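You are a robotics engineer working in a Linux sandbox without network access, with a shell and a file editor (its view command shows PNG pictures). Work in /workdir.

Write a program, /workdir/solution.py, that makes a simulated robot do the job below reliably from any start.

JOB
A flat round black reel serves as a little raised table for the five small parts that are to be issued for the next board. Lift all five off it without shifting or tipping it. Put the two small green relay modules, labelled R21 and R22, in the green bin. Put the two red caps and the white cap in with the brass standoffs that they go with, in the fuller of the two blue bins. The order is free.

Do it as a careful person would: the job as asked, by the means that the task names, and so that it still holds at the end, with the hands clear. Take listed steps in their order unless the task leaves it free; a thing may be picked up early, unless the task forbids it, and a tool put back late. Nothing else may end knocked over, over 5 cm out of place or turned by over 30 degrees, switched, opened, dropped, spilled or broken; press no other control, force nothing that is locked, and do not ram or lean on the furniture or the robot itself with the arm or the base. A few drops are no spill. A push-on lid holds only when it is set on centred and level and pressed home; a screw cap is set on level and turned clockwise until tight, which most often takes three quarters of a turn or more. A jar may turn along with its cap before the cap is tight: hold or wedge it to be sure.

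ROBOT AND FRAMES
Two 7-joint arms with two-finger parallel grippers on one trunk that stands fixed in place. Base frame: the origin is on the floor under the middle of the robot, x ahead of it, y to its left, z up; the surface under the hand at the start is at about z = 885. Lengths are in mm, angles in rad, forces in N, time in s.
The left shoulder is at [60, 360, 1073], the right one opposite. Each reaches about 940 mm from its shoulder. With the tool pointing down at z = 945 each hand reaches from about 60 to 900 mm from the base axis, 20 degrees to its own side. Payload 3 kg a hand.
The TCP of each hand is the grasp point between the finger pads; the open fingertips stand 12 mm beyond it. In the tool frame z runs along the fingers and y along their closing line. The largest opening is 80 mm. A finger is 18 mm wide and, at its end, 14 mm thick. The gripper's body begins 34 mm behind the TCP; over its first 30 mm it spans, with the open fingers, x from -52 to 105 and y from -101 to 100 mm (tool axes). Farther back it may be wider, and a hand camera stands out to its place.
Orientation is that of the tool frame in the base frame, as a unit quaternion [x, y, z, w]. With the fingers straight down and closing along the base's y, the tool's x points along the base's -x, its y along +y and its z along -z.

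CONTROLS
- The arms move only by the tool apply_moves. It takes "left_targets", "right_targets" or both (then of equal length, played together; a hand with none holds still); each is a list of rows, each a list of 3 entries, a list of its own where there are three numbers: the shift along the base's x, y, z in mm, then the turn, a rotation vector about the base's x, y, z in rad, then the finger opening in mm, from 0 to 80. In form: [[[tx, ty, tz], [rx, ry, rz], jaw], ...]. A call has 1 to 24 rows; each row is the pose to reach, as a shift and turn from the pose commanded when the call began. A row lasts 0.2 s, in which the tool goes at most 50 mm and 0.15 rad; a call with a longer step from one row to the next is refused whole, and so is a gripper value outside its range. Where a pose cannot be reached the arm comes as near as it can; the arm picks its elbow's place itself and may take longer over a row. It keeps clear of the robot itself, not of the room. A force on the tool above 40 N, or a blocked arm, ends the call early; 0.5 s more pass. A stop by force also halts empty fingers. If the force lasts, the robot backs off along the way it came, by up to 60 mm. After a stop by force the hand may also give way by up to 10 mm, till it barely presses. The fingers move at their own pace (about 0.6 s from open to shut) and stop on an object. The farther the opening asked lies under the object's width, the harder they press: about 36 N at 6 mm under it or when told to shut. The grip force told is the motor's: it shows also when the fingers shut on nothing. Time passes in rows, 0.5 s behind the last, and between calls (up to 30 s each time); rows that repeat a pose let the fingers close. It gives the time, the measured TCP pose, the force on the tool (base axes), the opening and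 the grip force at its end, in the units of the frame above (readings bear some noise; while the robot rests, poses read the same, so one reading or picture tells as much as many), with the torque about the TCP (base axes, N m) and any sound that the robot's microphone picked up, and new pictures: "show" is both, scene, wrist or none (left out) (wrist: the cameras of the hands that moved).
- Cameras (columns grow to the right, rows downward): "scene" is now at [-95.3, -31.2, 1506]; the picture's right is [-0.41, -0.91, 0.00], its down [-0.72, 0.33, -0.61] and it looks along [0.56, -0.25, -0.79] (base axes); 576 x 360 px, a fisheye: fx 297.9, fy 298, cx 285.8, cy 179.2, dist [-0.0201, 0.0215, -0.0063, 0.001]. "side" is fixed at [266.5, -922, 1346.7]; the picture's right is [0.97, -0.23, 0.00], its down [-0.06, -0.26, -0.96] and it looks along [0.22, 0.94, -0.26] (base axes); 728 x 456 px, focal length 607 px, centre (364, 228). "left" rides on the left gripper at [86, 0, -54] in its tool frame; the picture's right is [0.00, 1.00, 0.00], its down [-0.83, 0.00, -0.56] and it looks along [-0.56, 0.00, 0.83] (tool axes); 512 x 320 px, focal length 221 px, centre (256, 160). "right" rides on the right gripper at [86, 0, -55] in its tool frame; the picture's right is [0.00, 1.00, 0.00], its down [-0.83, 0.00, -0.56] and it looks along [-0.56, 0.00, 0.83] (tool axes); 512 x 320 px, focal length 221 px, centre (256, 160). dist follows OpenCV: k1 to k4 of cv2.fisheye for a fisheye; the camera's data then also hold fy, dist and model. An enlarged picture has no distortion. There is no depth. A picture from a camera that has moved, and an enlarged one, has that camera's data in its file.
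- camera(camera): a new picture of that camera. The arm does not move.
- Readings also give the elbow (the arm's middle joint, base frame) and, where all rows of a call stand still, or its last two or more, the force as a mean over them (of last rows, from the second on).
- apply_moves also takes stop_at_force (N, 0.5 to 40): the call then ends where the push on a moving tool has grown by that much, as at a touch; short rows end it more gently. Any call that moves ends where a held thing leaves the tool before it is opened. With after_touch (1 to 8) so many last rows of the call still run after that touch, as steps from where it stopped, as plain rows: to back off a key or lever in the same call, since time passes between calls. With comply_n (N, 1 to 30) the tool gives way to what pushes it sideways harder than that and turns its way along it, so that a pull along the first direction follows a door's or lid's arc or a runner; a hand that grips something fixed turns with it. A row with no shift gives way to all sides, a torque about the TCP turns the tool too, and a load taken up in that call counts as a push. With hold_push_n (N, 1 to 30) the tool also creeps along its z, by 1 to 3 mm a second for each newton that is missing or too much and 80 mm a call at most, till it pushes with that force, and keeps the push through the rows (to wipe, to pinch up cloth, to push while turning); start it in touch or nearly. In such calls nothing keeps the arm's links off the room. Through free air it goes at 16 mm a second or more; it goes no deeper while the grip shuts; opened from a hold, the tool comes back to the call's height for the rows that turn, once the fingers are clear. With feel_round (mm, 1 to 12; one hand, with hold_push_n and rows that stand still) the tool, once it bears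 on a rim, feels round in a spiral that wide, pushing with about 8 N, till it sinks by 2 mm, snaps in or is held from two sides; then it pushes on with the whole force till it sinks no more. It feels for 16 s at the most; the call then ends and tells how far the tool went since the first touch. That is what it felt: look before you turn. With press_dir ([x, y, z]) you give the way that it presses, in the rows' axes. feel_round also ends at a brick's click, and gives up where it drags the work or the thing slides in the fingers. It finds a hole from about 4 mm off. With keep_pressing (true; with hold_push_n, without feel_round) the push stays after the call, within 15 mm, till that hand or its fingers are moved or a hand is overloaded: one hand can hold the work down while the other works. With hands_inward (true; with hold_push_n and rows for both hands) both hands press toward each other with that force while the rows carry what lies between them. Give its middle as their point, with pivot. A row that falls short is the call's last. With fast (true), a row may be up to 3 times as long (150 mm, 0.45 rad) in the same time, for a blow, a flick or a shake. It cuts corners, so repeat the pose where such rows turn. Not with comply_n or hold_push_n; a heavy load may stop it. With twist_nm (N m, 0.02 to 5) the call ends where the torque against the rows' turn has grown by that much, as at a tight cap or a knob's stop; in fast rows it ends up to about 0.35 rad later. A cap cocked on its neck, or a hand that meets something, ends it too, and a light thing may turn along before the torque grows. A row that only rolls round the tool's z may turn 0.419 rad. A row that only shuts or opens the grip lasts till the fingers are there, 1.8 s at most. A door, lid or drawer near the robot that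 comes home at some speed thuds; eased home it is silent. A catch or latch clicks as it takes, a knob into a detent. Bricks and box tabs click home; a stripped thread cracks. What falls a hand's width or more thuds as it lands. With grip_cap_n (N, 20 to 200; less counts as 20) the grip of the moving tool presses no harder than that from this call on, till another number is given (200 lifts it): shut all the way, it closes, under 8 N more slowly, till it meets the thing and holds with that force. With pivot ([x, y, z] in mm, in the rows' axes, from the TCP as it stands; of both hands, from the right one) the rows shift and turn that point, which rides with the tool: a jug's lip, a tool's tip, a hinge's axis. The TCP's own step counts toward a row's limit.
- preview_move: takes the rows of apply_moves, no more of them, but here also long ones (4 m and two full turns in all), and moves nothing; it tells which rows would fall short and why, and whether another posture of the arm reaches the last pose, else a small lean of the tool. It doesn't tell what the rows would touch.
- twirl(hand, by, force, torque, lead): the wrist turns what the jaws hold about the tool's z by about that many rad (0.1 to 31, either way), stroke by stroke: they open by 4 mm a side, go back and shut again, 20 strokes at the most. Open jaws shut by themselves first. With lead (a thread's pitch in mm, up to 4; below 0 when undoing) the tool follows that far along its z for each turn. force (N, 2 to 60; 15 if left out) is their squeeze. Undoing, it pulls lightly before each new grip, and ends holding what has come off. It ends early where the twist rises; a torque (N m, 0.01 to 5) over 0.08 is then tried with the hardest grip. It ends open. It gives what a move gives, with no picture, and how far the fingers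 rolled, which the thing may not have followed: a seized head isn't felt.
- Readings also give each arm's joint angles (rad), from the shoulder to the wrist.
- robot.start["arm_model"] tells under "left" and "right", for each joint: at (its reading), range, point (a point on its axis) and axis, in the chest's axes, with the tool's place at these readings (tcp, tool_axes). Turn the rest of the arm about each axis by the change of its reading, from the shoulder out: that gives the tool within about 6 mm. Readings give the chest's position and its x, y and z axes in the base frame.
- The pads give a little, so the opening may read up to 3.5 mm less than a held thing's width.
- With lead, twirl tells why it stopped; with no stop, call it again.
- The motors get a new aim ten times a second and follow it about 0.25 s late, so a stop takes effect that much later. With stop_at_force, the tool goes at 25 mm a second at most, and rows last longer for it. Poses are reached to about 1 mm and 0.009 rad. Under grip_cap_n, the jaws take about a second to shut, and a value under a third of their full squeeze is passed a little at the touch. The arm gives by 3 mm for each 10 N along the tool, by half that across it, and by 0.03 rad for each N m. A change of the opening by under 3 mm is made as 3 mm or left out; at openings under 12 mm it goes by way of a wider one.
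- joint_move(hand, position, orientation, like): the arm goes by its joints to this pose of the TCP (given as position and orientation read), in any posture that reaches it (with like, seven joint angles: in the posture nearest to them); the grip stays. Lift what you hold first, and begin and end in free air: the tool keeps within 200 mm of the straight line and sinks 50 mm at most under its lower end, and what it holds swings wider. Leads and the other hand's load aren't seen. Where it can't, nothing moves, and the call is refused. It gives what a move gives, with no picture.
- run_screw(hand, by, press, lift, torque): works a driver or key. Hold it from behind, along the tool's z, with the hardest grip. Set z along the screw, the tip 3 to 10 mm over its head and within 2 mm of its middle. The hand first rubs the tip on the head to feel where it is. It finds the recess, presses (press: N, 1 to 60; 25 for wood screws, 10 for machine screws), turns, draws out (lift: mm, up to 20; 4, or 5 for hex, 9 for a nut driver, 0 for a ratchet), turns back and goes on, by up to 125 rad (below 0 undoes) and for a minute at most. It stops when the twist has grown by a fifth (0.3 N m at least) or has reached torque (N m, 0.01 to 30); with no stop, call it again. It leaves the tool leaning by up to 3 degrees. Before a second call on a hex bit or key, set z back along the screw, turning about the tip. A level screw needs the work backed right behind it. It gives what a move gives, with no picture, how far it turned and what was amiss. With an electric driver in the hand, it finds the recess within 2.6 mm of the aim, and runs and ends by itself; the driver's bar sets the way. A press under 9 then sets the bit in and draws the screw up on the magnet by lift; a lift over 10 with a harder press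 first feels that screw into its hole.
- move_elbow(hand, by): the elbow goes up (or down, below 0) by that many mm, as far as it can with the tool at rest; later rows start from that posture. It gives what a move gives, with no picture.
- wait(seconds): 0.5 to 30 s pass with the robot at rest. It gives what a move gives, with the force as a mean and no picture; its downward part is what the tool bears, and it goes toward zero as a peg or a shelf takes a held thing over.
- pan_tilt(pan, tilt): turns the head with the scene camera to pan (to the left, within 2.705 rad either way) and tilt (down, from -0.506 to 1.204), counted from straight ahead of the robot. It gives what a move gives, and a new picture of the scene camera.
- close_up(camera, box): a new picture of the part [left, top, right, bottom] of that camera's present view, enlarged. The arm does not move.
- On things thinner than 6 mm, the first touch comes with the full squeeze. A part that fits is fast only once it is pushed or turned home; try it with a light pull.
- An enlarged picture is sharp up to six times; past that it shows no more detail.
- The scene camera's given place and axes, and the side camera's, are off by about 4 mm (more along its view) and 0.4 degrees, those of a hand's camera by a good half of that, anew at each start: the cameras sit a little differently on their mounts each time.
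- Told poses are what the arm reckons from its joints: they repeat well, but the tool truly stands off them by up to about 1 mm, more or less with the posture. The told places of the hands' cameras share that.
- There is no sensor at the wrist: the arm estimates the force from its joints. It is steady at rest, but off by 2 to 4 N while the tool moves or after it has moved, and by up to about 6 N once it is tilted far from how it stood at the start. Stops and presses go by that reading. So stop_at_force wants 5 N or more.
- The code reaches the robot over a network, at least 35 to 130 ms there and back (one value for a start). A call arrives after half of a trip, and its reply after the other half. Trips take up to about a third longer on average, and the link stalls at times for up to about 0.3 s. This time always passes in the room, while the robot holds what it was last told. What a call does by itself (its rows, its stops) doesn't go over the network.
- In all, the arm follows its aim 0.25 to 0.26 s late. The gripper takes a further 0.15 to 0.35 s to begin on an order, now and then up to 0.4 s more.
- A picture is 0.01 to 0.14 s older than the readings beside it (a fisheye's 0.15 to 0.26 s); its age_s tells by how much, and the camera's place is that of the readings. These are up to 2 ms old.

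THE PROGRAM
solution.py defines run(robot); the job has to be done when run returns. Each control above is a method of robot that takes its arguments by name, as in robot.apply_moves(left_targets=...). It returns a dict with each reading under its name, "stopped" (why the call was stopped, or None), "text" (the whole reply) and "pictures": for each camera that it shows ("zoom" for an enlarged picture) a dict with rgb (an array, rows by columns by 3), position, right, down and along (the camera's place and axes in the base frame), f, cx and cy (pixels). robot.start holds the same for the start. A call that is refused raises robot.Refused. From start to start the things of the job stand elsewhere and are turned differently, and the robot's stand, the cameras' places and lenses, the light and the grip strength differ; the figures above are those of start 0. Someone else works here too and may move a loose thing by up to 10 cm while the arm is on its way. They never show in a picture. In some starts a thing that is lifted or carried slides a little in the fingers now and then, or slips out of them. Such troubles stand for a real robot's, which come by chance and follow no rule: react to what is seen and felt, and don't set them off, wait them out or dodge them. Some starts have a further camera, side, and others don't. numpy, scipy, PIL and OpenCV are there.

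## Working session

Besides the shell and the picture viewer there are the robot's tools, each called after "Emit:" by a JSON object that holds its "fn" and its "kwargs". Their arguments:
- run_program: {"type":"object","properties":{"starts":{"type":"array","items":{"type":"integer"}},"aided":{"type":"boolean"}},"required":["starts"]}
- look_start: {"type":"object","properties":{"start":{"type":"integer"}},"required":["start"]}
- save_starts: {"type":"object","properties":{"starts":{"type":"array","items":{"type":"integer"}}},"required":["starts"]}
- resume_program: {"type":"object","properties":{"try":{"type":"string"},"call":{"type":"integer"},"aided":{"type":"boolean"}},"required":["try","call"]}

Start 0 reads:
clock: 0.0
left_position: [521.5, 167.3, 1180.2]
left_orientation: [0.0, 1.0, 0.0, 0.0]
left_force: [0.0, 0.0, 0.0]
left_wrist_torque: [0.0, 0.0, 0.0]
left_grip_width: 79.9
left_grasp_force: 0.1
left_joint angles: [0.284, -0.197, 0.101, 2.007, 0.021, 1.33, 0.379]
left_elbow: [76.1, 346.8, 1398.9]
right_position: [465.0, -314.8, 1213.9]
right_orientation: [-0.001, 1.0, 0.0, 0.0]
right_force: [0.0, 0.0, 0.0]
right_wrist_torque: [0.0, 0.0, 0.0]
right_grip_width: 79.9
right_grasp_force: 0.1
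right_joint angles: [0.005, -0.48, 0.084, 2.183, 0.038, 1.436, 0.073]
right_elbow: [-12.8, -353.0, 1390.9]
chest position: [0.2, 0.2, 1072.9]
chest axes: [[1.0, 0.0, 0.0], [0.0, 1.0, 0.0], [0.0, 0.0, 1.0]]
head pan, tilt: [-0.426, 0.915]
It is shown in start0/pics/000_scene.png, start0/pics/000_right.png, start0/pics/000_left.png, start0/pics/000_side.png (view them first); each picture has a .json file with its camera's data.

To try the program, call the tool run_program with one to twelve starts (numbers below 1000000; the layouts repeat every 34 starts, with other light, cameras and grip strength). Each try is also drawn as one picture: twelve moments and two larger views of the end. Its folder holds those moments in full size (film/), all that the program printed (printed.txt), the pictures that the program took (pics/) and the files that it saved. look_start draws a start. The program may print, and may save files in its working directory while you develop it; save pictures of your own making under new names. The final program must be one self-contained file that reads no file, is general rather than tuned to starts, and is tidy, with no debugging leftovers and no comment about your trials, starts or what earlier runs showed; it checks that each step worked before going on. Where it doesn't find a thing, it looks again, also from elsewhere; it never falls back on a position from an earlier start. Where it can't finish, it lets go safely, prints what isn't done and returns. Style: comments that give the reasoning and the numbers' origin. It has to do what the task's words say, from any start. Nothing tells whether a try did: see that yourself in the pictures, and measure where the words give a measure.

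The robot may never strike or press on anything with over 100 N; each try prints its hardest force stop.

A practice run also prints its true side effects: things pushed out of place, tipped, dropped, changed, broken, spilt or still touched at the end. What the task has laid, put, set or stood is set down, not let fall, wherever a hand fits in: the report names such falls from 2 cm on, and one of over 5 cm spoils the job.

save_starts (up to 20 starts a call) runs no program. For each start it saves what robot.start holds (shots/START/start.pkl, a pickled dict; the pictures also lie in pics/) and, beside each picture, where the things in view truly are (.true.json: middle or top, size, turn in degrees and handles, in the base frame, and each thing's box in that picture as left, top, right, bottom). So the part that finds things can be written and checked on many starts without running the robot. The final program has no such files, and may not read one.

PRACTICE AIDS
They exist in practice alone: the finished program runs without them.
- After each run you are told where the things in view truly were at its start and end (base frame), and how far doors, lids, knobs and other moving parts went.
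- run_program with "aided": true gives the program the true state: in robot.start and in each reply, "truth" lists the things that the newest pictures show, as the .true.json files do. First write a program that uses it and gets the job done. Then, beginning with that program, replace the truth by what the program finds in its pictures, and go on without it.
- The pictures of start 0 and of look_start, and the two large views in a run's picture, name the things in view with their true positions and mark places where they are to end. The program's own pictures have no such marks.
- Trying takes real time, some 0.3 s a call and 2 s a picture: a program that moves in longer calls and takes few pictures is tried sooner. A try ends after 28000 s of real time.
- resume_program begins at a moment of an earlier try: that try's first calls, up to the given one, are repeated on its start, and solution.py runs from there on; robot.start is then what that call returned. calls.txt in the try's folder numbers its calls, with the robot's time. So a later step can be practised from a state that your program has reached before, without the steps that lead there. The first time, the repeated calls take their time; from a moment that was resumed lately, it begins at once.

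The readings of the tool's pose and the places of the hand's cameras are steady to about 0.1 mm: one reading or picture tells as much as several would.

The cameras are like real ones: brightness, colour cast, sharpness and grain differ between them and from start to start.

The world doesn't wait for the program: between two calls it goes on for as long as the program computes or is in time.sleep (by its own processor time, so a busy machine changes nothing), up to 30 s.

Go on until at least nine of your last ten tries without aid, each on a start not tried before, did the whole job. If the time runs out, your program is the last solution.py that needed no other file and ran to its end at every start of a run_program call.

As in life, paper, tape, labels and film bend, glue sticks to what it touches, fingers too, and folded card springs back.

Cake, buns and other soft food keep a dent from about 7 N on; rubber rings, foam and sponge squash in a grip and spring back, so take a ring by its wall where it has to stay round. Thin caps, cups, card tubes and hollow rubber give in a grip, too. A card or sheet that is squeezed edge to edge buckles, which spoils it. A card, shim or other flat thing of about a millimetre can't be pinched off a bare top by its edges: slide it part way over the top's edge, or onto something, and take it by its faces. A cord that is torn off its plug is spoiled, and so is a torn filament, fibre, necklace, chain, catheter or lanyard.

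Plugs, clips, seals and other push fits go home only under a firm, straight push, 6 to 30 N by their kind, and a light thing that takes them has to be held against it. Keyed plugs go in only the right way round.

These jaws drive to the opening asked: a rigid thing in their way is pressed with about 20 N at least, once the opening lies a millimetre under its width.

```bash
cd /workdir; ls -laR . | head -50; for f in start0/pics/*.json; do echo $f; cat $f; echo; done; nproc; python3 -V; free -g
```

```text
.:
total 16
drwxr-xr-x  4 agent agent 4096 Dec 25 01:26 .
drwxr-xr-x 22 root  root  4096 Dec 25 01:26 ..
drwxr-xr-x  2 agent agent 4096 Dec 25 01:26 pics
drwxr-xr-x  3 agent agent 4096 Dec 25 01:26 start0

./pics:
total 8
drwxr-xr-x 2 agent agent 4096 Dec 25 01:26 .
drwxr-xr-x 4 agent agent 4096 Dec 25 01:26 ..

./start0:
total 12
drwxr-xr-x 3 agent agent 4096 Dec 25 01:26 .
drwxr-xr-x 4 agent agent 4096 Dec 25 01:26 ..
drwxr-xr-x 2 agent agent 4096 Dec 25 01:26 pics

./start0/pics:
total 1460
drwxr-xr-x 2 agent agent   4096 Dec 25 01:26 .
drwxr-xr-x 3 agent agent   4096 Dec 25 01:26 ..
-rw-r--r-- 1 agent agent    195 Jan  1  1970 000_left.json
-rw-r--r-- 1 agent agent 290552 Jan  1  1970 000_left.png
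-rw-r--r-- 1 agent agent    194 Jan  1  1970 000_right.json
-rw-r--r-- 1 agent agent 270215 Jan  1  1970 000_right.png
-rw-r--r-- 1 agent agent    269 Jan  1  1970 000_scene.json
-rw-r--r-- 1 agent agent 372425 Jan  1  1970 000_scene.png
-rw-r--r-- 1 agent agent    196 Jan  1  1970 000_side.json
-rw-r--r-- 1 agent agent 533456 Jan  1  1970 000_side.png
start0/pics/000_left.json
{"position": [435.5, 168.2, 1234.4], "right": [0.0006, 1.0, -0.0003], "down": [0.8275, -0.0003, 0.5616], "along": [0.5616, -0.0006, -0.8275], "f": 221.3, "cx": 256.0, "cy": 160.0, "age_s": 0.031}
start0/pics/000_right.json
{"position": [379.8, -315.0, 1269.9], "right": [-0.0008, 1.0, -0.0007], "down": [0.8278, 0.0011, 0.561], "along": [0.561, -0.0002, -0.8278], "f": 221.3, "cx": 256.0, "cy": 160.0, "age_s": 0.043}
start0/pics/000_scene.json
{"position": [-95.3, -31.2, 1506.0], "right": [-0.4127, -0.9109, 0.0], "down": [-0.7218, 0.327, -0.61], "along": [0.5556, -0.2517, -0.7924], "f": 297.9, "cx": 285.8, "cy": 179.2, "fy": 298.0, "dist": [-0.0201, 0.0215, -0.0063, 0.001], "model": "fisheye", "age_s": 0.19}
start0/pics/000_side.json
{"position": [266.5, -922.0, 1346.7], "right": [0.9737, -0.2279, 0.0], "down": [-0.0598, -0.2555, -0.965], "along": [0.2199, 0.9396, -0.2624], "f": 606.6, "cx": 364.0, "cy": 228.0, "age_s": 0.105}
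2
Python 3.13.15
               total        used        free      shared  buff/cache   available
Mem:               3           0           3           0           0           3
Swap:              0           0           0
```

View /workdir/start0/pics/000_scene.png

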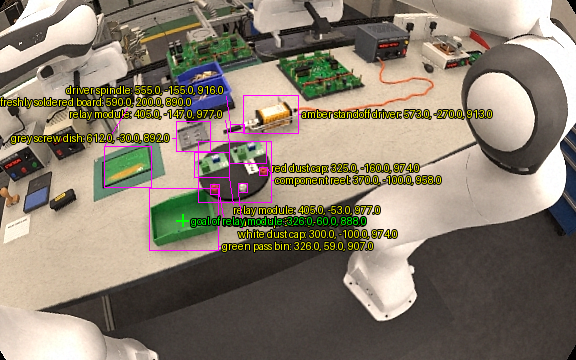

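View /workdir/start0/pics/000_right.png

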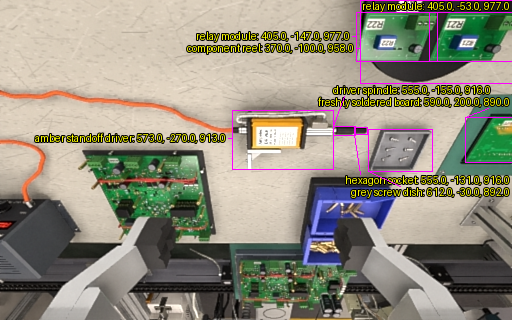

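View /workdir/start0/pics/000_left.png

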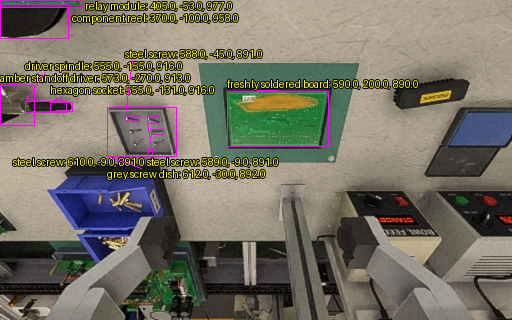

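View /workdir/start0/pics/000_side.png

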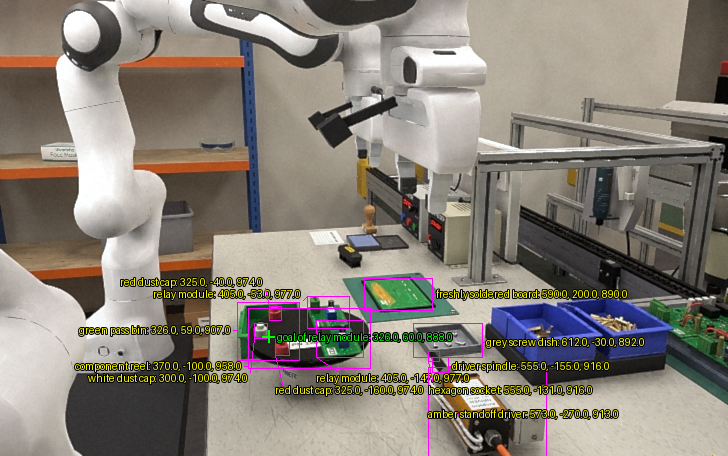

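Emit:
{"fn": "save_starts", "kwargs": {"starts": [0,1,2,3,4,5,6,7,8,9,10,11,12,13,14,15,16,17,18,19]}}

```text
shots/0: start.pkl, pics/000_scene.true.json, pics/000_right.true.json, pics/000_left.true.json, pics/000_side.true.json
shots/1: start.pkl, pics/000_scene.true.json, pics/000_right.true.json, pics/000_left.true.json, pics/000_side.true.json
shots/2: start.pkl, pics/000_scene.true.json, pics/000_right.true.json, pics/000_left.true.json, pics/000_side.true.json
shots/3: start.pkl, pics/000_scene.true.json, pics/000_right.true.json, pics/000_left.true.json, pics/000_side.true.json
shots/4: start.pkl, pics/000_scene.true.json, pics/000_right.true.json, pics/000_left.true.json, pics/000_side.true.json
shots/5: start.pkl, pics/000_scene.true.json, pics/000_right.true.json, pics/000_left.true.json, pics/000_side.true.json
shots/6: start.pkl, pics/000_scene.true.json, pics/000_right.true.json, pics/000_left.true.json, pics/000_side.true.json
shots/7: start.pkl, pics/000_scene.true.json, pics/000_right.true.json, pics/000_left.true.json, pics/000_side.true.json
shots/8: start.pkl, pics/000_scene.true.json, pics/000_right.true.json, pics/000_left.true.json, pics/000_side.true.json
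shots/9: start.pkl, pics/000_scene.true.json, pics/000_right.true.json, pics/000_left.true.json, pics/000_side.true.json
shots/10: start.pkl, pics/000_scene.true.json, pics/000_right.true.json, pics/000_left.true.json, pics/000_side.true.json
shots/11: start.pkl, pics/000_scene.true.json, pics/000_right.true.json, pics/000_left.true.json, pics/000_side.true.json
shots/12: start.pkl, pics/000_scene.true.json, pics/000_right.true.json, pics/000_left.true.json, pics/000_side.true.json
shots/13: start.pkl, pics/000_scene.true.json, pics/000_right.true.json, pics/000_left.true.json, pics/000_side.true.json
shots/14: start.pkl, pics/000_scene.true.json, pics/000_right.true.json, pics/000_left.true.json, pics/000_side.true.json
shots/15: start.pkl, pics/000_scene.true.json, pics/000_right.true.json, pics/000_left.true.json, pics/000_side.true.json
shots/16: start.pkl, pics/000_scene.true.json, pics/000_right.true.json, pics/000_left.true.json, pics/000_side.true.json
shots/17: start.pkl, pics/000_scene.true.json, pics/000_right.true.json, pics/000_left.true.json, pics/000_side.true.json
shots/18: start.pkl, pics/000_scene.true.json, pics/000_right.true.json, pics/000_left.true.json, pics/000_side.true.json
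shots/19: start.pkl, pics/000_scene.true.json, pics/000_right.true.json, pics/000_left.true.json, pics/000_side.true.json
```

```bash
cd /workdir; ls -R shots | head -40; ls pics | head
```

```text
shots:
0
1
10
11
12
13
14
15
16
17
18
19
2
3
4
5
6
7
8
9

shots/0:
pics
start.pkl

shots/0/pics:
000_left.json
000_left.png
000_left.true.json
000_right.json
000_right.png
000_right.true.json
000_scene.json
000_scene.png
000_scene.true.json
000_side.json
000_side.png
000_side.true.json
```

Emit:
{"fn": "save_starts", "kwargs": {"starts": [20,21,22,23,24,25,26,27,28,29,30,31,32,33]}}

```text
shots/20: start.pkl, pics/000_scene.true.json, pics/000_right.true.json, pics/000_left.true.json, pics/000_side.true.json
shots/21: start.pkl, pics/000_scene.true.json, pics/000_right.true.json, pics/000_left.true.json, pics/000_side.true.json
shots/22: start.pkl, pics/000_scene.true.json, pics/000_right.true.json, pics/000_left.true.json, pics/000_side.true.json
shots/23: start.pkl, pics/000_scene.true.json, pics/000_right.true.json, pics/000_left.true.json, pics/000_side.true.json
shots/24: start.pkl, pics/000_scene.true.json, pics/000_right.true.json, pics/000_left.true.json, pics/000_side.true.json
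shots/25: start.pkl, pics/000_scene.true.json, pics/000_right.true.json, pics/000_left.true.json, pics/000_side.true.json
shots/26: start.pkl, pics/000_scene.true.json, pics/000_right.true.json, pics/000_left.true.json, pics/000_side.true.json
shots/27: start.pkl, pics/000_scene.true.json, pics/000_right.true.json, pics/000_left.true.json, pics/000_side.true.json
shots/28: start.pkl, pics/000_scene.true.json, pics/000_right.true.json, pics/000_left.true.json, pics/000_side.true.json
shots/29: start.pkl, pics/000_scene.true.json, pics/000_right.true.json, pics/000_left.true.json, pics/000_side.true.json
shots/30: start.pkl, pics/000_scene.true.json, pics/000_right.true.json, pics/000_left.true.json, pics/000_side.true.json
shots/31: start.pkl, pics/000_scene.true.json, pics/000_right.true.json, pics/000_left.true.json, pics/000_side.true.json
shots/32: start.pkl, pics/000_scene.true.json, pics/000_right.true.json, pics/000_left.true.json, pics/000_side.true.json
shots/33: start.pkl, pics/000_scene.true.json, pics/000_right.true.json, pics/000_left.true.json, pics/000_side.true.json
```

```bash
cd /workdir; for c in scene right left side; do echo $c; cat shots/0/pics/000_$c.true.json; echo; done; python3 -c "
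import pickle
d=pickle.load(open('shots/0/start.pkl','rb'))
for k,v in d.items():
    if k=='pictures':
        for c,p in v.items(): print(c,{a:(b if a!='rgb' else b.shape) for a,b in p.items()})
    else: print(k,':',v)
"
```

```text
scene
{"time_s": 0.0, "things": [{"name": "relay module", "centre": [405.0, -53.0, 977.0], "size": [80.0, 52.0, 24.0], "yaw": -90.0, "tilt": 0, "foot_top_z": [965.0, 989.0], "box": [194, 152, 229, 177]}, {"name": "green pass bin", "top": [326.0, 60.0, 888.0], "size": [144.0, 88.0], "yaw": -95.0}, {"name": "relay module", "centre": [405.0, -147.0, 977.0], "size": [80.0, 52.0, 24.0], "yaw": -90.0, "tilt": 0, "foot_top_z": [965.0, 989.0], "box": [229, 141, 266, 163]}, {"name": "red dust cap", "centre": [325.0, -40.0, 974.0], "size": [18.0, 18.0, 18.0], "yaw": -90.0, "tilt": 0, "foot_top_z": [965.0, 983.0], "box": [210, 184, 219, 194]}, {"name": "white dust cap", "centre": [300.0, -100.0, 974.0], "size": [18.0, 18.0, 18.0], "yaw": -90.0, "tilt": 0, "foot_top_z": [965.0, 983.0], "box": [238, 183, 247, 192]}, {"name": "red dust cap", "centre": [325.0, -160.0, 974.0], "size": [18.0, 18.0, 18.0], "yaw": -90.0, "tilt": 0, "foot_top_z": [965.0, 983.0], "box": [259, 167, 267, 175]}, {"name": "component reel", "centre": [370.0, -100.0, 958.0], "size": [178.0, 178.0, 13.0], "yaw": -90.0, "tilt": 0, "foot_top_z": [952.0, 965.0], "box": [198, 141, 271, 202]}, {"name": "freshly soldered board", "centre": [590.0, 200.0, 890.0], "size": [160.0, 100.0, 5.0], "yaw": -90.0, "tilt": 0, "foot_top_z": [888.0, 893.0], "box": [104, 146, 151, 187]}, {"name": "amber standoff driver", "centre": [573.0, -270.0, 913.0], "size": [108.0, 57.0, 176.0], "yaw": -180.0, "tilt": 90, "foot_top_z": [885.0, 942.0], "box": [243, 95, 298, 133]}, {"name": "steel screw", "centre": [589.0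, -9.0, 891.0], "size": [8.0, 8.0, 19.0], "yaw": -53.0, "tilt": 82, "foot_top_z": [885.0, 897.0]}, {"name": "driver spindle", "centre": [555.0, -155.0, 916.0], "moves": "slides", "axis": [0.0, -1.0, 0.0], "now": -0.0, "shut_open": [0.0, 8.0], "box": [230, 124, 244, 132]}, {"name": "steel screw", "centre": [610.0, -9.0, 891.0], "size": [8.0, 8.0, 19.0], "yaw": -29.0, "tilt": 82, "foot_top_z": [885.0, 897.0]}, {"name": "green pass bin", "centre": [326.0, 59.0, 907.0], "size": [163.0, 106.0, 44.0], "yaw": -95.0, "tilt": 0, "foot_top_z": [885.0, 929.0], "box": [149, 188, 218, 250]}, {"name": "hexagon socket", "centre": [555.0, -131.0, 916.0], "moves": "turns", "axis": [0.0, 1.0, 0.0], "pivot": [555.0, -130.0, 916.0], "now": 0.0, "shut_open": [0.0, 360.0]}, {"name": "grey screw dish", "centre": [612.0, -30.0, 892.0], "size": [90.0, 90.0, 15.0], "yaw": -90.0, "tilt": 0, "foot_top_z": [885.0, 900.0], "box": [176, 121, 210, 151]}, {"name": "steel screw", "centre": [588.0, -45.0, 891.0], "size": [8.0, 8.0, 19.0], "yaw": -41.0, "tilt": 82, "foot_top_z": [885.0, 897.0]}]}
right
{"time_s": 0.0, "things": [{"name": "relay module", "centre": [405.0, -53.0, 977.0], "size": [80.0, 52.0, 24.0], "yaw": -90.0, "tilt": 0, "foot_top_z": [965.0, 989.0], "box": [429, 12, 512, 61]}, {"name": "green pass bin", "top": [326.0, 60.0, 888.0], "size": [144.0, 88.0], "yaw": -95.0}, {"name": "relay module", "centre": [405.0, -147.0, 977.0], "size": [80.0, 52.0, 24.0], "yaw": -90.0, "tilt": 0, "foot_top_z": [965.0, 989.0], "box": [356, 12, 437, 61]}, {"name": "red dust cap", "centre": [325.0, -40.0, 974.0], "size": [18.0, 18.0, 18.0], "yaw": -90.0, "tilt": 0, "foot_top_z": [965.0, 983.0]}, {"name": "white dust cap", "centre": [300.0, -100.0, 974.0], "size": [18.0, 18.0, 18.0], "yaw": -90.0, "tilt": 0, "foot_top_z":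 [965.0, 983.0]}, {"name": "red dust cap", "centre": [325.0, -160.0, 974.0], "size": [18.0, 18.0, 18.0], "yaw": -90.0, "tilt": 0, "foot_top_z": [965.0, 983.0]}, {"name": "component reel", "centre": [370.0, -100.0, 958.0], "size": [178.0, 178.0, 13.0], "yaw": -90.0, "tilt": 0, "foot_top_z": [952.0, 965.0], "box": [360, 0, 512, 83]}, {"name": "freshly soldered board", "centre": [590.0, 200.0, 890.0], "size": [160.0, 100.0, 5.0], "yaw": -90.0, "tilt": 0, "foot_top_z": [888.0, 893.0], "box": [465, 117, 512, 162]}, {"name": "amber standoff driver", "centre": [573.0, -270.0, 913.0], "size": [108.0, 57.0, 176.0], "yaw": -180.0, "tilt": 90, "foot_top_z": [885.0, 942.0], "box": [232, 110, 333, 169]}, {"name": "steel screw", "centre": [589.0, -9.0, 891.0], "size": [8.0, 8.0, 19.0], "yaw": -53.0, "tilt": 82, "foot_top_z": [885.0, 897.0]}, {"name": "driver spindle", "centre": [555.0, -155.0, 916.0], "moves": "slides", "axis": [0.0, -1.0, 0.0], "now": -0.0, "shut_open": [0.0, 8.0], "box": [333, 126, 355, 135]}, {"name": "steel screw", "centre": [610.0, -9.0, 891.0], "size": [8.0, 8.0, 19.0], "yaw": -29.0, "tilt": 82, "foot_top_z": [885.0, 897.0]}, {"name": "green pass bin", "centre": [326.0, 59.0, 907.0], "size": [163.0, 106.0, 44.0], "yaw": -95.0, "tilt": 0, "foot_top_z": [885.0, 929.0]}, {"name": "hexagon socket", "centre": [555.0, -131.0, 916.0], "moves": "turns", "axis": [0.0, 1.0, 0.0], "pivot": [555.0, -130.0, 916.0], "now": 0.0, "shut_open": [0.0, 360.0], "box": [354, 127, 367, 134]}, {"name": "grey screw dish", "centre": [612.0, -30.0, 892.0], "size": [90.0, 90.0, 15.0], "yaw": -90.0, "tilt": 0, "foot_top_z": [885.0, 900.0], "box": [368, 129, 432, 171]}, {"name": "steel screw", "centre": [588.0, -45.0, 891.0], "size": [8.0, 8.0, 19.0], "yaw": -41.0, "tilt": 82, "foot_top_z":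 [885.0, 897.0]}]}
left
{"time_s": 0.0, "things": [{"name": "relay module", "centre": [405.0, -53.0, 977.0], "size": [80.0, 52.0, 24.0], "yaw": -90.0, "tilt": 0, "foot_top_z": [965.0, 989.0], "box": [0, 0, 81, 7]}, {"name": "green pass bin", "top": [326.0, 60.0, 888.0], "size": [144.0, 88.0], "yaw": -95.0}, {"name": "relay module", "centre": [405.0, -147.0, 977.0], "size": [80.0, 52.0, 24.0], "yaw": -90.0, "tilt": 0, "foot_top_z": [965.0, 989.0]}, {"name": "red dust cap", "centre": [325.0, -40.0, 974.0], "size": [18.0, 18.0, 18.0], "yaw": -90.0, "tilt": 0, "foot_top_z": [965.0, 983.0]}, {"name": "white dust cap", "centre": [300.0, -100.0, 974.0], "size": [18.0, 18.0, 18.0], "yaw": -90.0, "tilt": 0, "foot_top_z": [965.0, 983.0]}, {"name": "red dust cap", "centre": [325.0, -160.0, 974.0], "size": [18.0, 18.0, 18.0], "yaw": -90.0, "tilt": 0, "foot_top_z": [965.0, 983.0]}, {"name": "component reel", "centre": [370.0, -100.0, 958.0], "size": [178.0, 178.0, 13.0], "yaw": -90.0, "tilt": 0, "foot_top_z": [952.0, 965.0], "box": [0, 4, 68, 38]}, {"name": "freshly soldered board", "centre": [590.0, 200.0, 890.0], "size": [160.0, 100.0, 5.0], "yaw": -90.0, "tilt": 0, "foot_top_z": [888.0, 893.0], "box": [227, 91, 328, 146]}, {"name": "amber standoff driver", "centre": [573.0, -270.0, 913.0], "size": [108.0, 57.0, 176.0], "yaw": -180.0, "tilt": 90, "foot_top_z": [885.0, 942.0], "box": [0, 85, 34, 125]}, {"name": "steel screw", "centre": [589.0, -9.0, 891.0], "size": [8.0, 8.0, 19.0], "yaw": -53.0, "tilt": 82, "foot_top_z": [885.0, 897.0], "box": [147, 116, 159, 123]}, {"name": "driver spindle", "centre": [555.0, -155.0, 916.0], "moves": "slides", "axis": [0.0, -1.0, 0.0], "now": -0.0, "shut_open": [0.0, 8.0], "box": [25, 101, 66, 112]}, {"name": "steel screw", "centre": [610.0, -9.0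, 891.0], "size": [8.0, 8.0, 19.0], "yaw": -29.0, "tilt": 82, "foot_top_z": [885.0, 897.0], "box": [151, 129, 163, 134]}, {"name": "green pass bin", "centre": [326.0, 59.0, 907.0], "size": [163.0, 106.0, 44.0], "yaw": -95.0, "tilt": 0, "foot_top_z": [885.0, 929.0]}, {"name": "hexagon socket", "centre": [555.0, -131.0, 916.0], "moves": "turns", "axis": [0.0, 1.0, 0.0], "pivot": [555.0, -130.0, 916.0], "now": 0.0, "shut_open": [0.0, 360.0], "box": [50, 102, 72, 111]}, {"name": "grey screw dish", "centre": [612.0, -30.0, 892.0], "size": [90.0, 90.0, 15.0], "yaw": -90.0, "tilt": 0, "foot_top_z": [885.0, 900.0], "box": [107, 107, 176, 156]}, {"name": "steel screw", "centre": [588.0, -45.0, 891.0], "size": [8.0, 8.0, 19.0], "yaw": -41.0, "tilt": 82, "foot_top_z": [885.0, 897.0], "box": [125, 116, 139, 121]}]}
side
{"time_s": 0.0, "things": [{"name": "relay module", "centre": [405.0, -53.0, 977.0], "size": [80.0, 52.0, 24.0], "yaw": -90.0, "tilt": 0, "foot_top_z": [965.0, 989.0], "box": [307, 296, 349, 328]}, {"name": "green pass bin", "top": [326.0, 60.0, 888.0], "size": [144.0, 88.0], "yaw": -95.0}, {"name": "relay module", "centre": [405.0, -147.0, 977.0], "size": [80.0, 52.0, 24.0], "yaw": -90.0, "tilt": 0, "foot_top_z": [965.0, 989.0], "box": [316, 320, 363, 357]}, {"name": "red dust cap", "centre": [325.0, -40.0, 974.0], "size": [18.0, 18.0, 18.0], "yaw": -90.0, "tilt": 0, "foot_top_z": [965.0, 983.0], "box": [269, 306, 281, 320]}, {"name": "white dust cap", "centre": [300.0, -100.0, 974.0], "size": [18.0, 18.0, 18.0], "yaw": -90.0, "tilt": 0, "foot_top_z": [965.0, 983.0], "box": [254, 323, 267, 338]}, {"name": "red dust cap", "centre": [325.0, -160.0, 974.0], "size": [18.0, 18.0, 18.0], "yaw": -90.0, "tilt": 0, "foot_top_z": [965.0, 983.0], "box": [275, 339, 289, 355]},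 {"name": "component reel", "centre": [370.0, -100.0, 958.0], "size": [178.0, 178.0, 13.0], "yaw": -90.0, "tilt": 0, "foot_top_z": [952.0, 965.0], "box": [248, 308, 370, 368]}, {"name": "freshly soldered board", "centre": [590.0, 200.0, 890.0], "size": [160.0, 100.0, 5.0], "yaw": -90.0, "tilt": 0, "foot_top_z": [888.0, 893.0], "box": [364, 278, 432, 310]}, {"name": "amber standoff driver", "centre": [573.0, -270.0, 913.0], "size": [108.0, 57.0, 176.0], "yaw": -180.0, "tilt": 90, "foot_top_z": [885.0, 942.0], "box": [428, 367, 546, 456]}, {"name": "steel screw", "centre": [589.0, -9.0, 891.0], "size": [8.0, 8.0, 19.0], "yaw": -53.0, "tilt": 82, "foot_top_z": [885.0, 897.0]}, {"name": "driver spindle", "centre": [555.0, -155.0, 916.0], "moves": "slides", "axis": [0.0, -1.0, 0.0], "now": -0.0, "shut_open": [0.0, 8.0], "box": [432, 357, 448, 372]}, {"name": "steel screw", "centre": [610.0, -9.0, 891.0], "size": [8.0, 8.0, 19.0], "yaw": -29.0, "tilt": 82, "foot_top_z": [885.0, 897.0]}, {"name": "green pass bin", "centre": [326.0, 59.0, 907.0], "size": [163.0, 106.0, 44.0], "yaw": -95.0, "tilt": 0, "foot_top_z": [885.0, 929.0], "box": [237, 302, 299, 360]}, {"name": "hexagon socket", "centre": [555.0, -131.0, 916.0], "moves": "turns", "axis": [0.0, 1.0, 0.0], "pivot": [555.0, -130.0, 916.0], "now": 0.0, "shut_open": [0.0, 360.0], "box": [428, 351, 439, 361]}, {"name": "grey screw dish", "centre": [612.0, -30.0, 892.0], "size": [90.0, 90.0, 15.0], "yaw": -90.0, "tilt": 0, "foot_top_z": [885.0, 900.0], "box": [413, 323, 482, 357]}, {"name": "steel screw", "centre": [588.0, -45.0, 891.0], "size": [8.0, 8.0, 19.0], "yaw": -41.0, "tilt": 82, "foot_top_z": [885.0, 897.0]}]}
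stopped : None
text : clock: 0.0
left_position: [521.5, 167.3, 1180.2]
left_orientation: [0.0, 1.0, 0.0, 0.0]
left_force: [0.0, 0.0, 0.0]
left_wrist_torque: [0.0, 0.0, 0.0]
left_grip_width: 79.9
left_grasp_force: 0.1
left_joint angles: [0.284, -0.197, 0.101, 2.007, 0.021, 1.33, 0.379]
left_elbow: [76.1, 346.8, 1398.9]
right_position: [465.0, -314.8, 1213.9]
right_orientation: [-0.001, 1.0, 0.0, 0.0]
right_force: [0.0, 0.0, 0.0]
right_wrist_torque: [0.0, 0.0, 0.0]
right_grip_width: 79.9
right_grasp_force: 0.1
right_joint angles: [0.005, -0.48, 0.084, 2.183, 0.038, 1.436, 0.073]
right_elbow: [-12.8, -353.0, 1390.9]
chest position: [0.2, 0.2, 1072.9]
chest axes: [[1.0, 0.0, 0.0], [0.0, 1.0, 0.0], [0.0, 0.0, 1.0]]
head pan, tilt: [-0.426, 0.915]
clock : 0.0
left_position : [521.5, 167.3, 1180.2]
left_orientation : [0.0, 1.0, 0.0, 0.0]
left_force : [0.0, 0.0, 0.0]
left_wrist_torque : [0.0, 0.0, 0.0]
left_grip_width : 79.9
left_grasp_force : 0.1
left_joint angles : [0.284, -0.197, 0.101, 2.007, 0.021, 1.33, 0.379]
left_elbow : [76.1, 346.8, 1398.9]
right_position : [465.0, -314.8, 1213.9]
right_orientation : [-0.001, 1.0, 0.0, 0.0]
right_force : [0.0, 0.0, 0.0]
right_wrist_torque : [0.0, 0.0, 0.0]
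right_grip_width : 79.9
right_grasp_force : 0.1
right_joint angles : [0.005, -0.48, 0.084, 2.183, 0.038, 1.436, 0.073]
right_elbow : [-12.8, -353.0, 1390.9]
chest position : [0.2, 0.2, 1072.9]
chest axes : [[1.0, 0.0, 0.0], [0.0, 1.0, 0.0], [0.0, 0.0, 1.0]]
head pan, tilt : [-0.426, 0.915]
scene {'position': array([ -95.3,  -31.2, 1506. ]), 'right': array([-0.4127, -0.9109,  0.    ]), 'down': array([-0.7218,  0.327 , -0.61  ]), 'along': array([ 0.5556, -0.2517, -0.7924]), 'f': 297.9, 'cx': 285.8, 'cy': 179.2, 'fy': 298.0, 'dist': array([-0.0201,  0.0215, -0.0063,  0.001 ]), 'model': 'fisheye', 'age_s': 0.19, 'rgb': (360, 576, 3)}
right {'position': array([ 379.8, -315. , 1269.9]), 'right': array([-8.e-04,  1.e+00, -7.e-04]), 'down': array([0.8278, 0.0011, 0.561 ]), 'along': array([ 5.610e-01, -2.000e-04, -8.278e-01]), 'f': 221.3, 'cx': 256.0, 'cy': 160.0, 'age_s': 0.043, 'rgb': (320, 512, 3)}
left {'position': array([ 435.5,  168.2, 1234.4]), 'right': array([ 6.e-04,  1.e+00, -3.e-04]), 'down': array([ 8.275e-01, -3.000e-04,  5.616e-01]), 'along': array([ 5.616e-01, -6.000e-04, -8.275e-01]), 'f': 221.3, 'cx': 256.0, 'cy': 160.0, 'age_s': 0.031, 'rgb': (320, 512, 3)}
side {'position': array([ 266.5, -922. , 1346.7]), 'right': array([ 0.9737, -0.2279,  0.    ]), 'down': array([-0.0598, -0.2555, -0.965 ]), 'along': array([ 0.2199,  0.9396, -0.2624]), 'f': 606.6, 'cx': 364.0, 'cy': 228.0, 'age_s': 0.105, 'rgb': (456, 728, 3)}
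arm_model : {'left': {'at': [0.28519, -0.19652, 0.10088, 2.00783, 0.02007, 1.32907, 0.37926], 'range': [[-2.86234, 2.86234], [-1.72788, 1.72788], [-2.86234, 2.86234], [0.10472, 3.03687], [-2.86234, 2.86234], [-0.57596, 3.12414], [-3.64774, 2.07694]], 'point': [[60.0, 360.0, 0.0], [60.0, 360.0, 0.0], [0.8, 377.4, 309.9], [75.7, 346.7, 325.9], [439.8, 199.8, 314.2], [439.8, 199.8, 314.2], [521.5, 167.2, 207.2]], 'axis': [[0.0, 0.0, -1.0], [0.2814, 0.9596, 0.0], [0.1873, -0.0549, -0.9808], [0.3748, 0.9269, 0.0197], [-0.9019, 0.3596, 0.2392], [0.3704, 0.9289, 0.0001], [-0.0001, -0.0001, 1.0]], 'slides': [False, False, False, False, False, False, False], 'tcp': [521.5, 167.2, 107.2], 'tool_axes': [[-1.0, 0.0002, -0.0001], [0.0002, 1.0, 0.0001], [0.0001, 0.0001, -1.0]]}, 'right': {'at': [0.00524, -0.47909, 0.08378, 2.18411, 0.03892, 1.43588, 0.07313], 'range': [[-2.86234, 2.86234], [-1.72788, 1.72788], [-2.86234, 2.86234], [0.10472, 3.03687], [-2.86234, 2.86234], [-0.57596, 3.12414], [-3.64774, 2.07694]], 'point': [[60.0, -360.0, 0.0], [60.0, -360.0, 0.0], [-85.7, -360.8, 280.4], [-12.8, -353.5, 318.3], [377.5, -321.2, 348.1], [377.5, -321.2, 348.1], [465.2, -314.7, 241.1]], 'axis': [[0.0, 0.0, 1.0], [-0.0052, 1.0, 0.0], [-0.461, -0.0024, 0.8874], [-0.0794, 0.9961, -0.0385], [0.9881, 0.0735, -0.1351], [-0.0742, 0.9972, -0.0001], [-0.0006, -0.0001, -1.0]], 'slides': [False, False, False, False, False, False, False], 'tcp': [465.2, -314.7, 141.1], 'tool_axes': [[-1.0, -0.0011, 0.0006], [-0.0011, 1.0, -0.0001], [-0.0006, -0.0001, -1.0]]}}
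```

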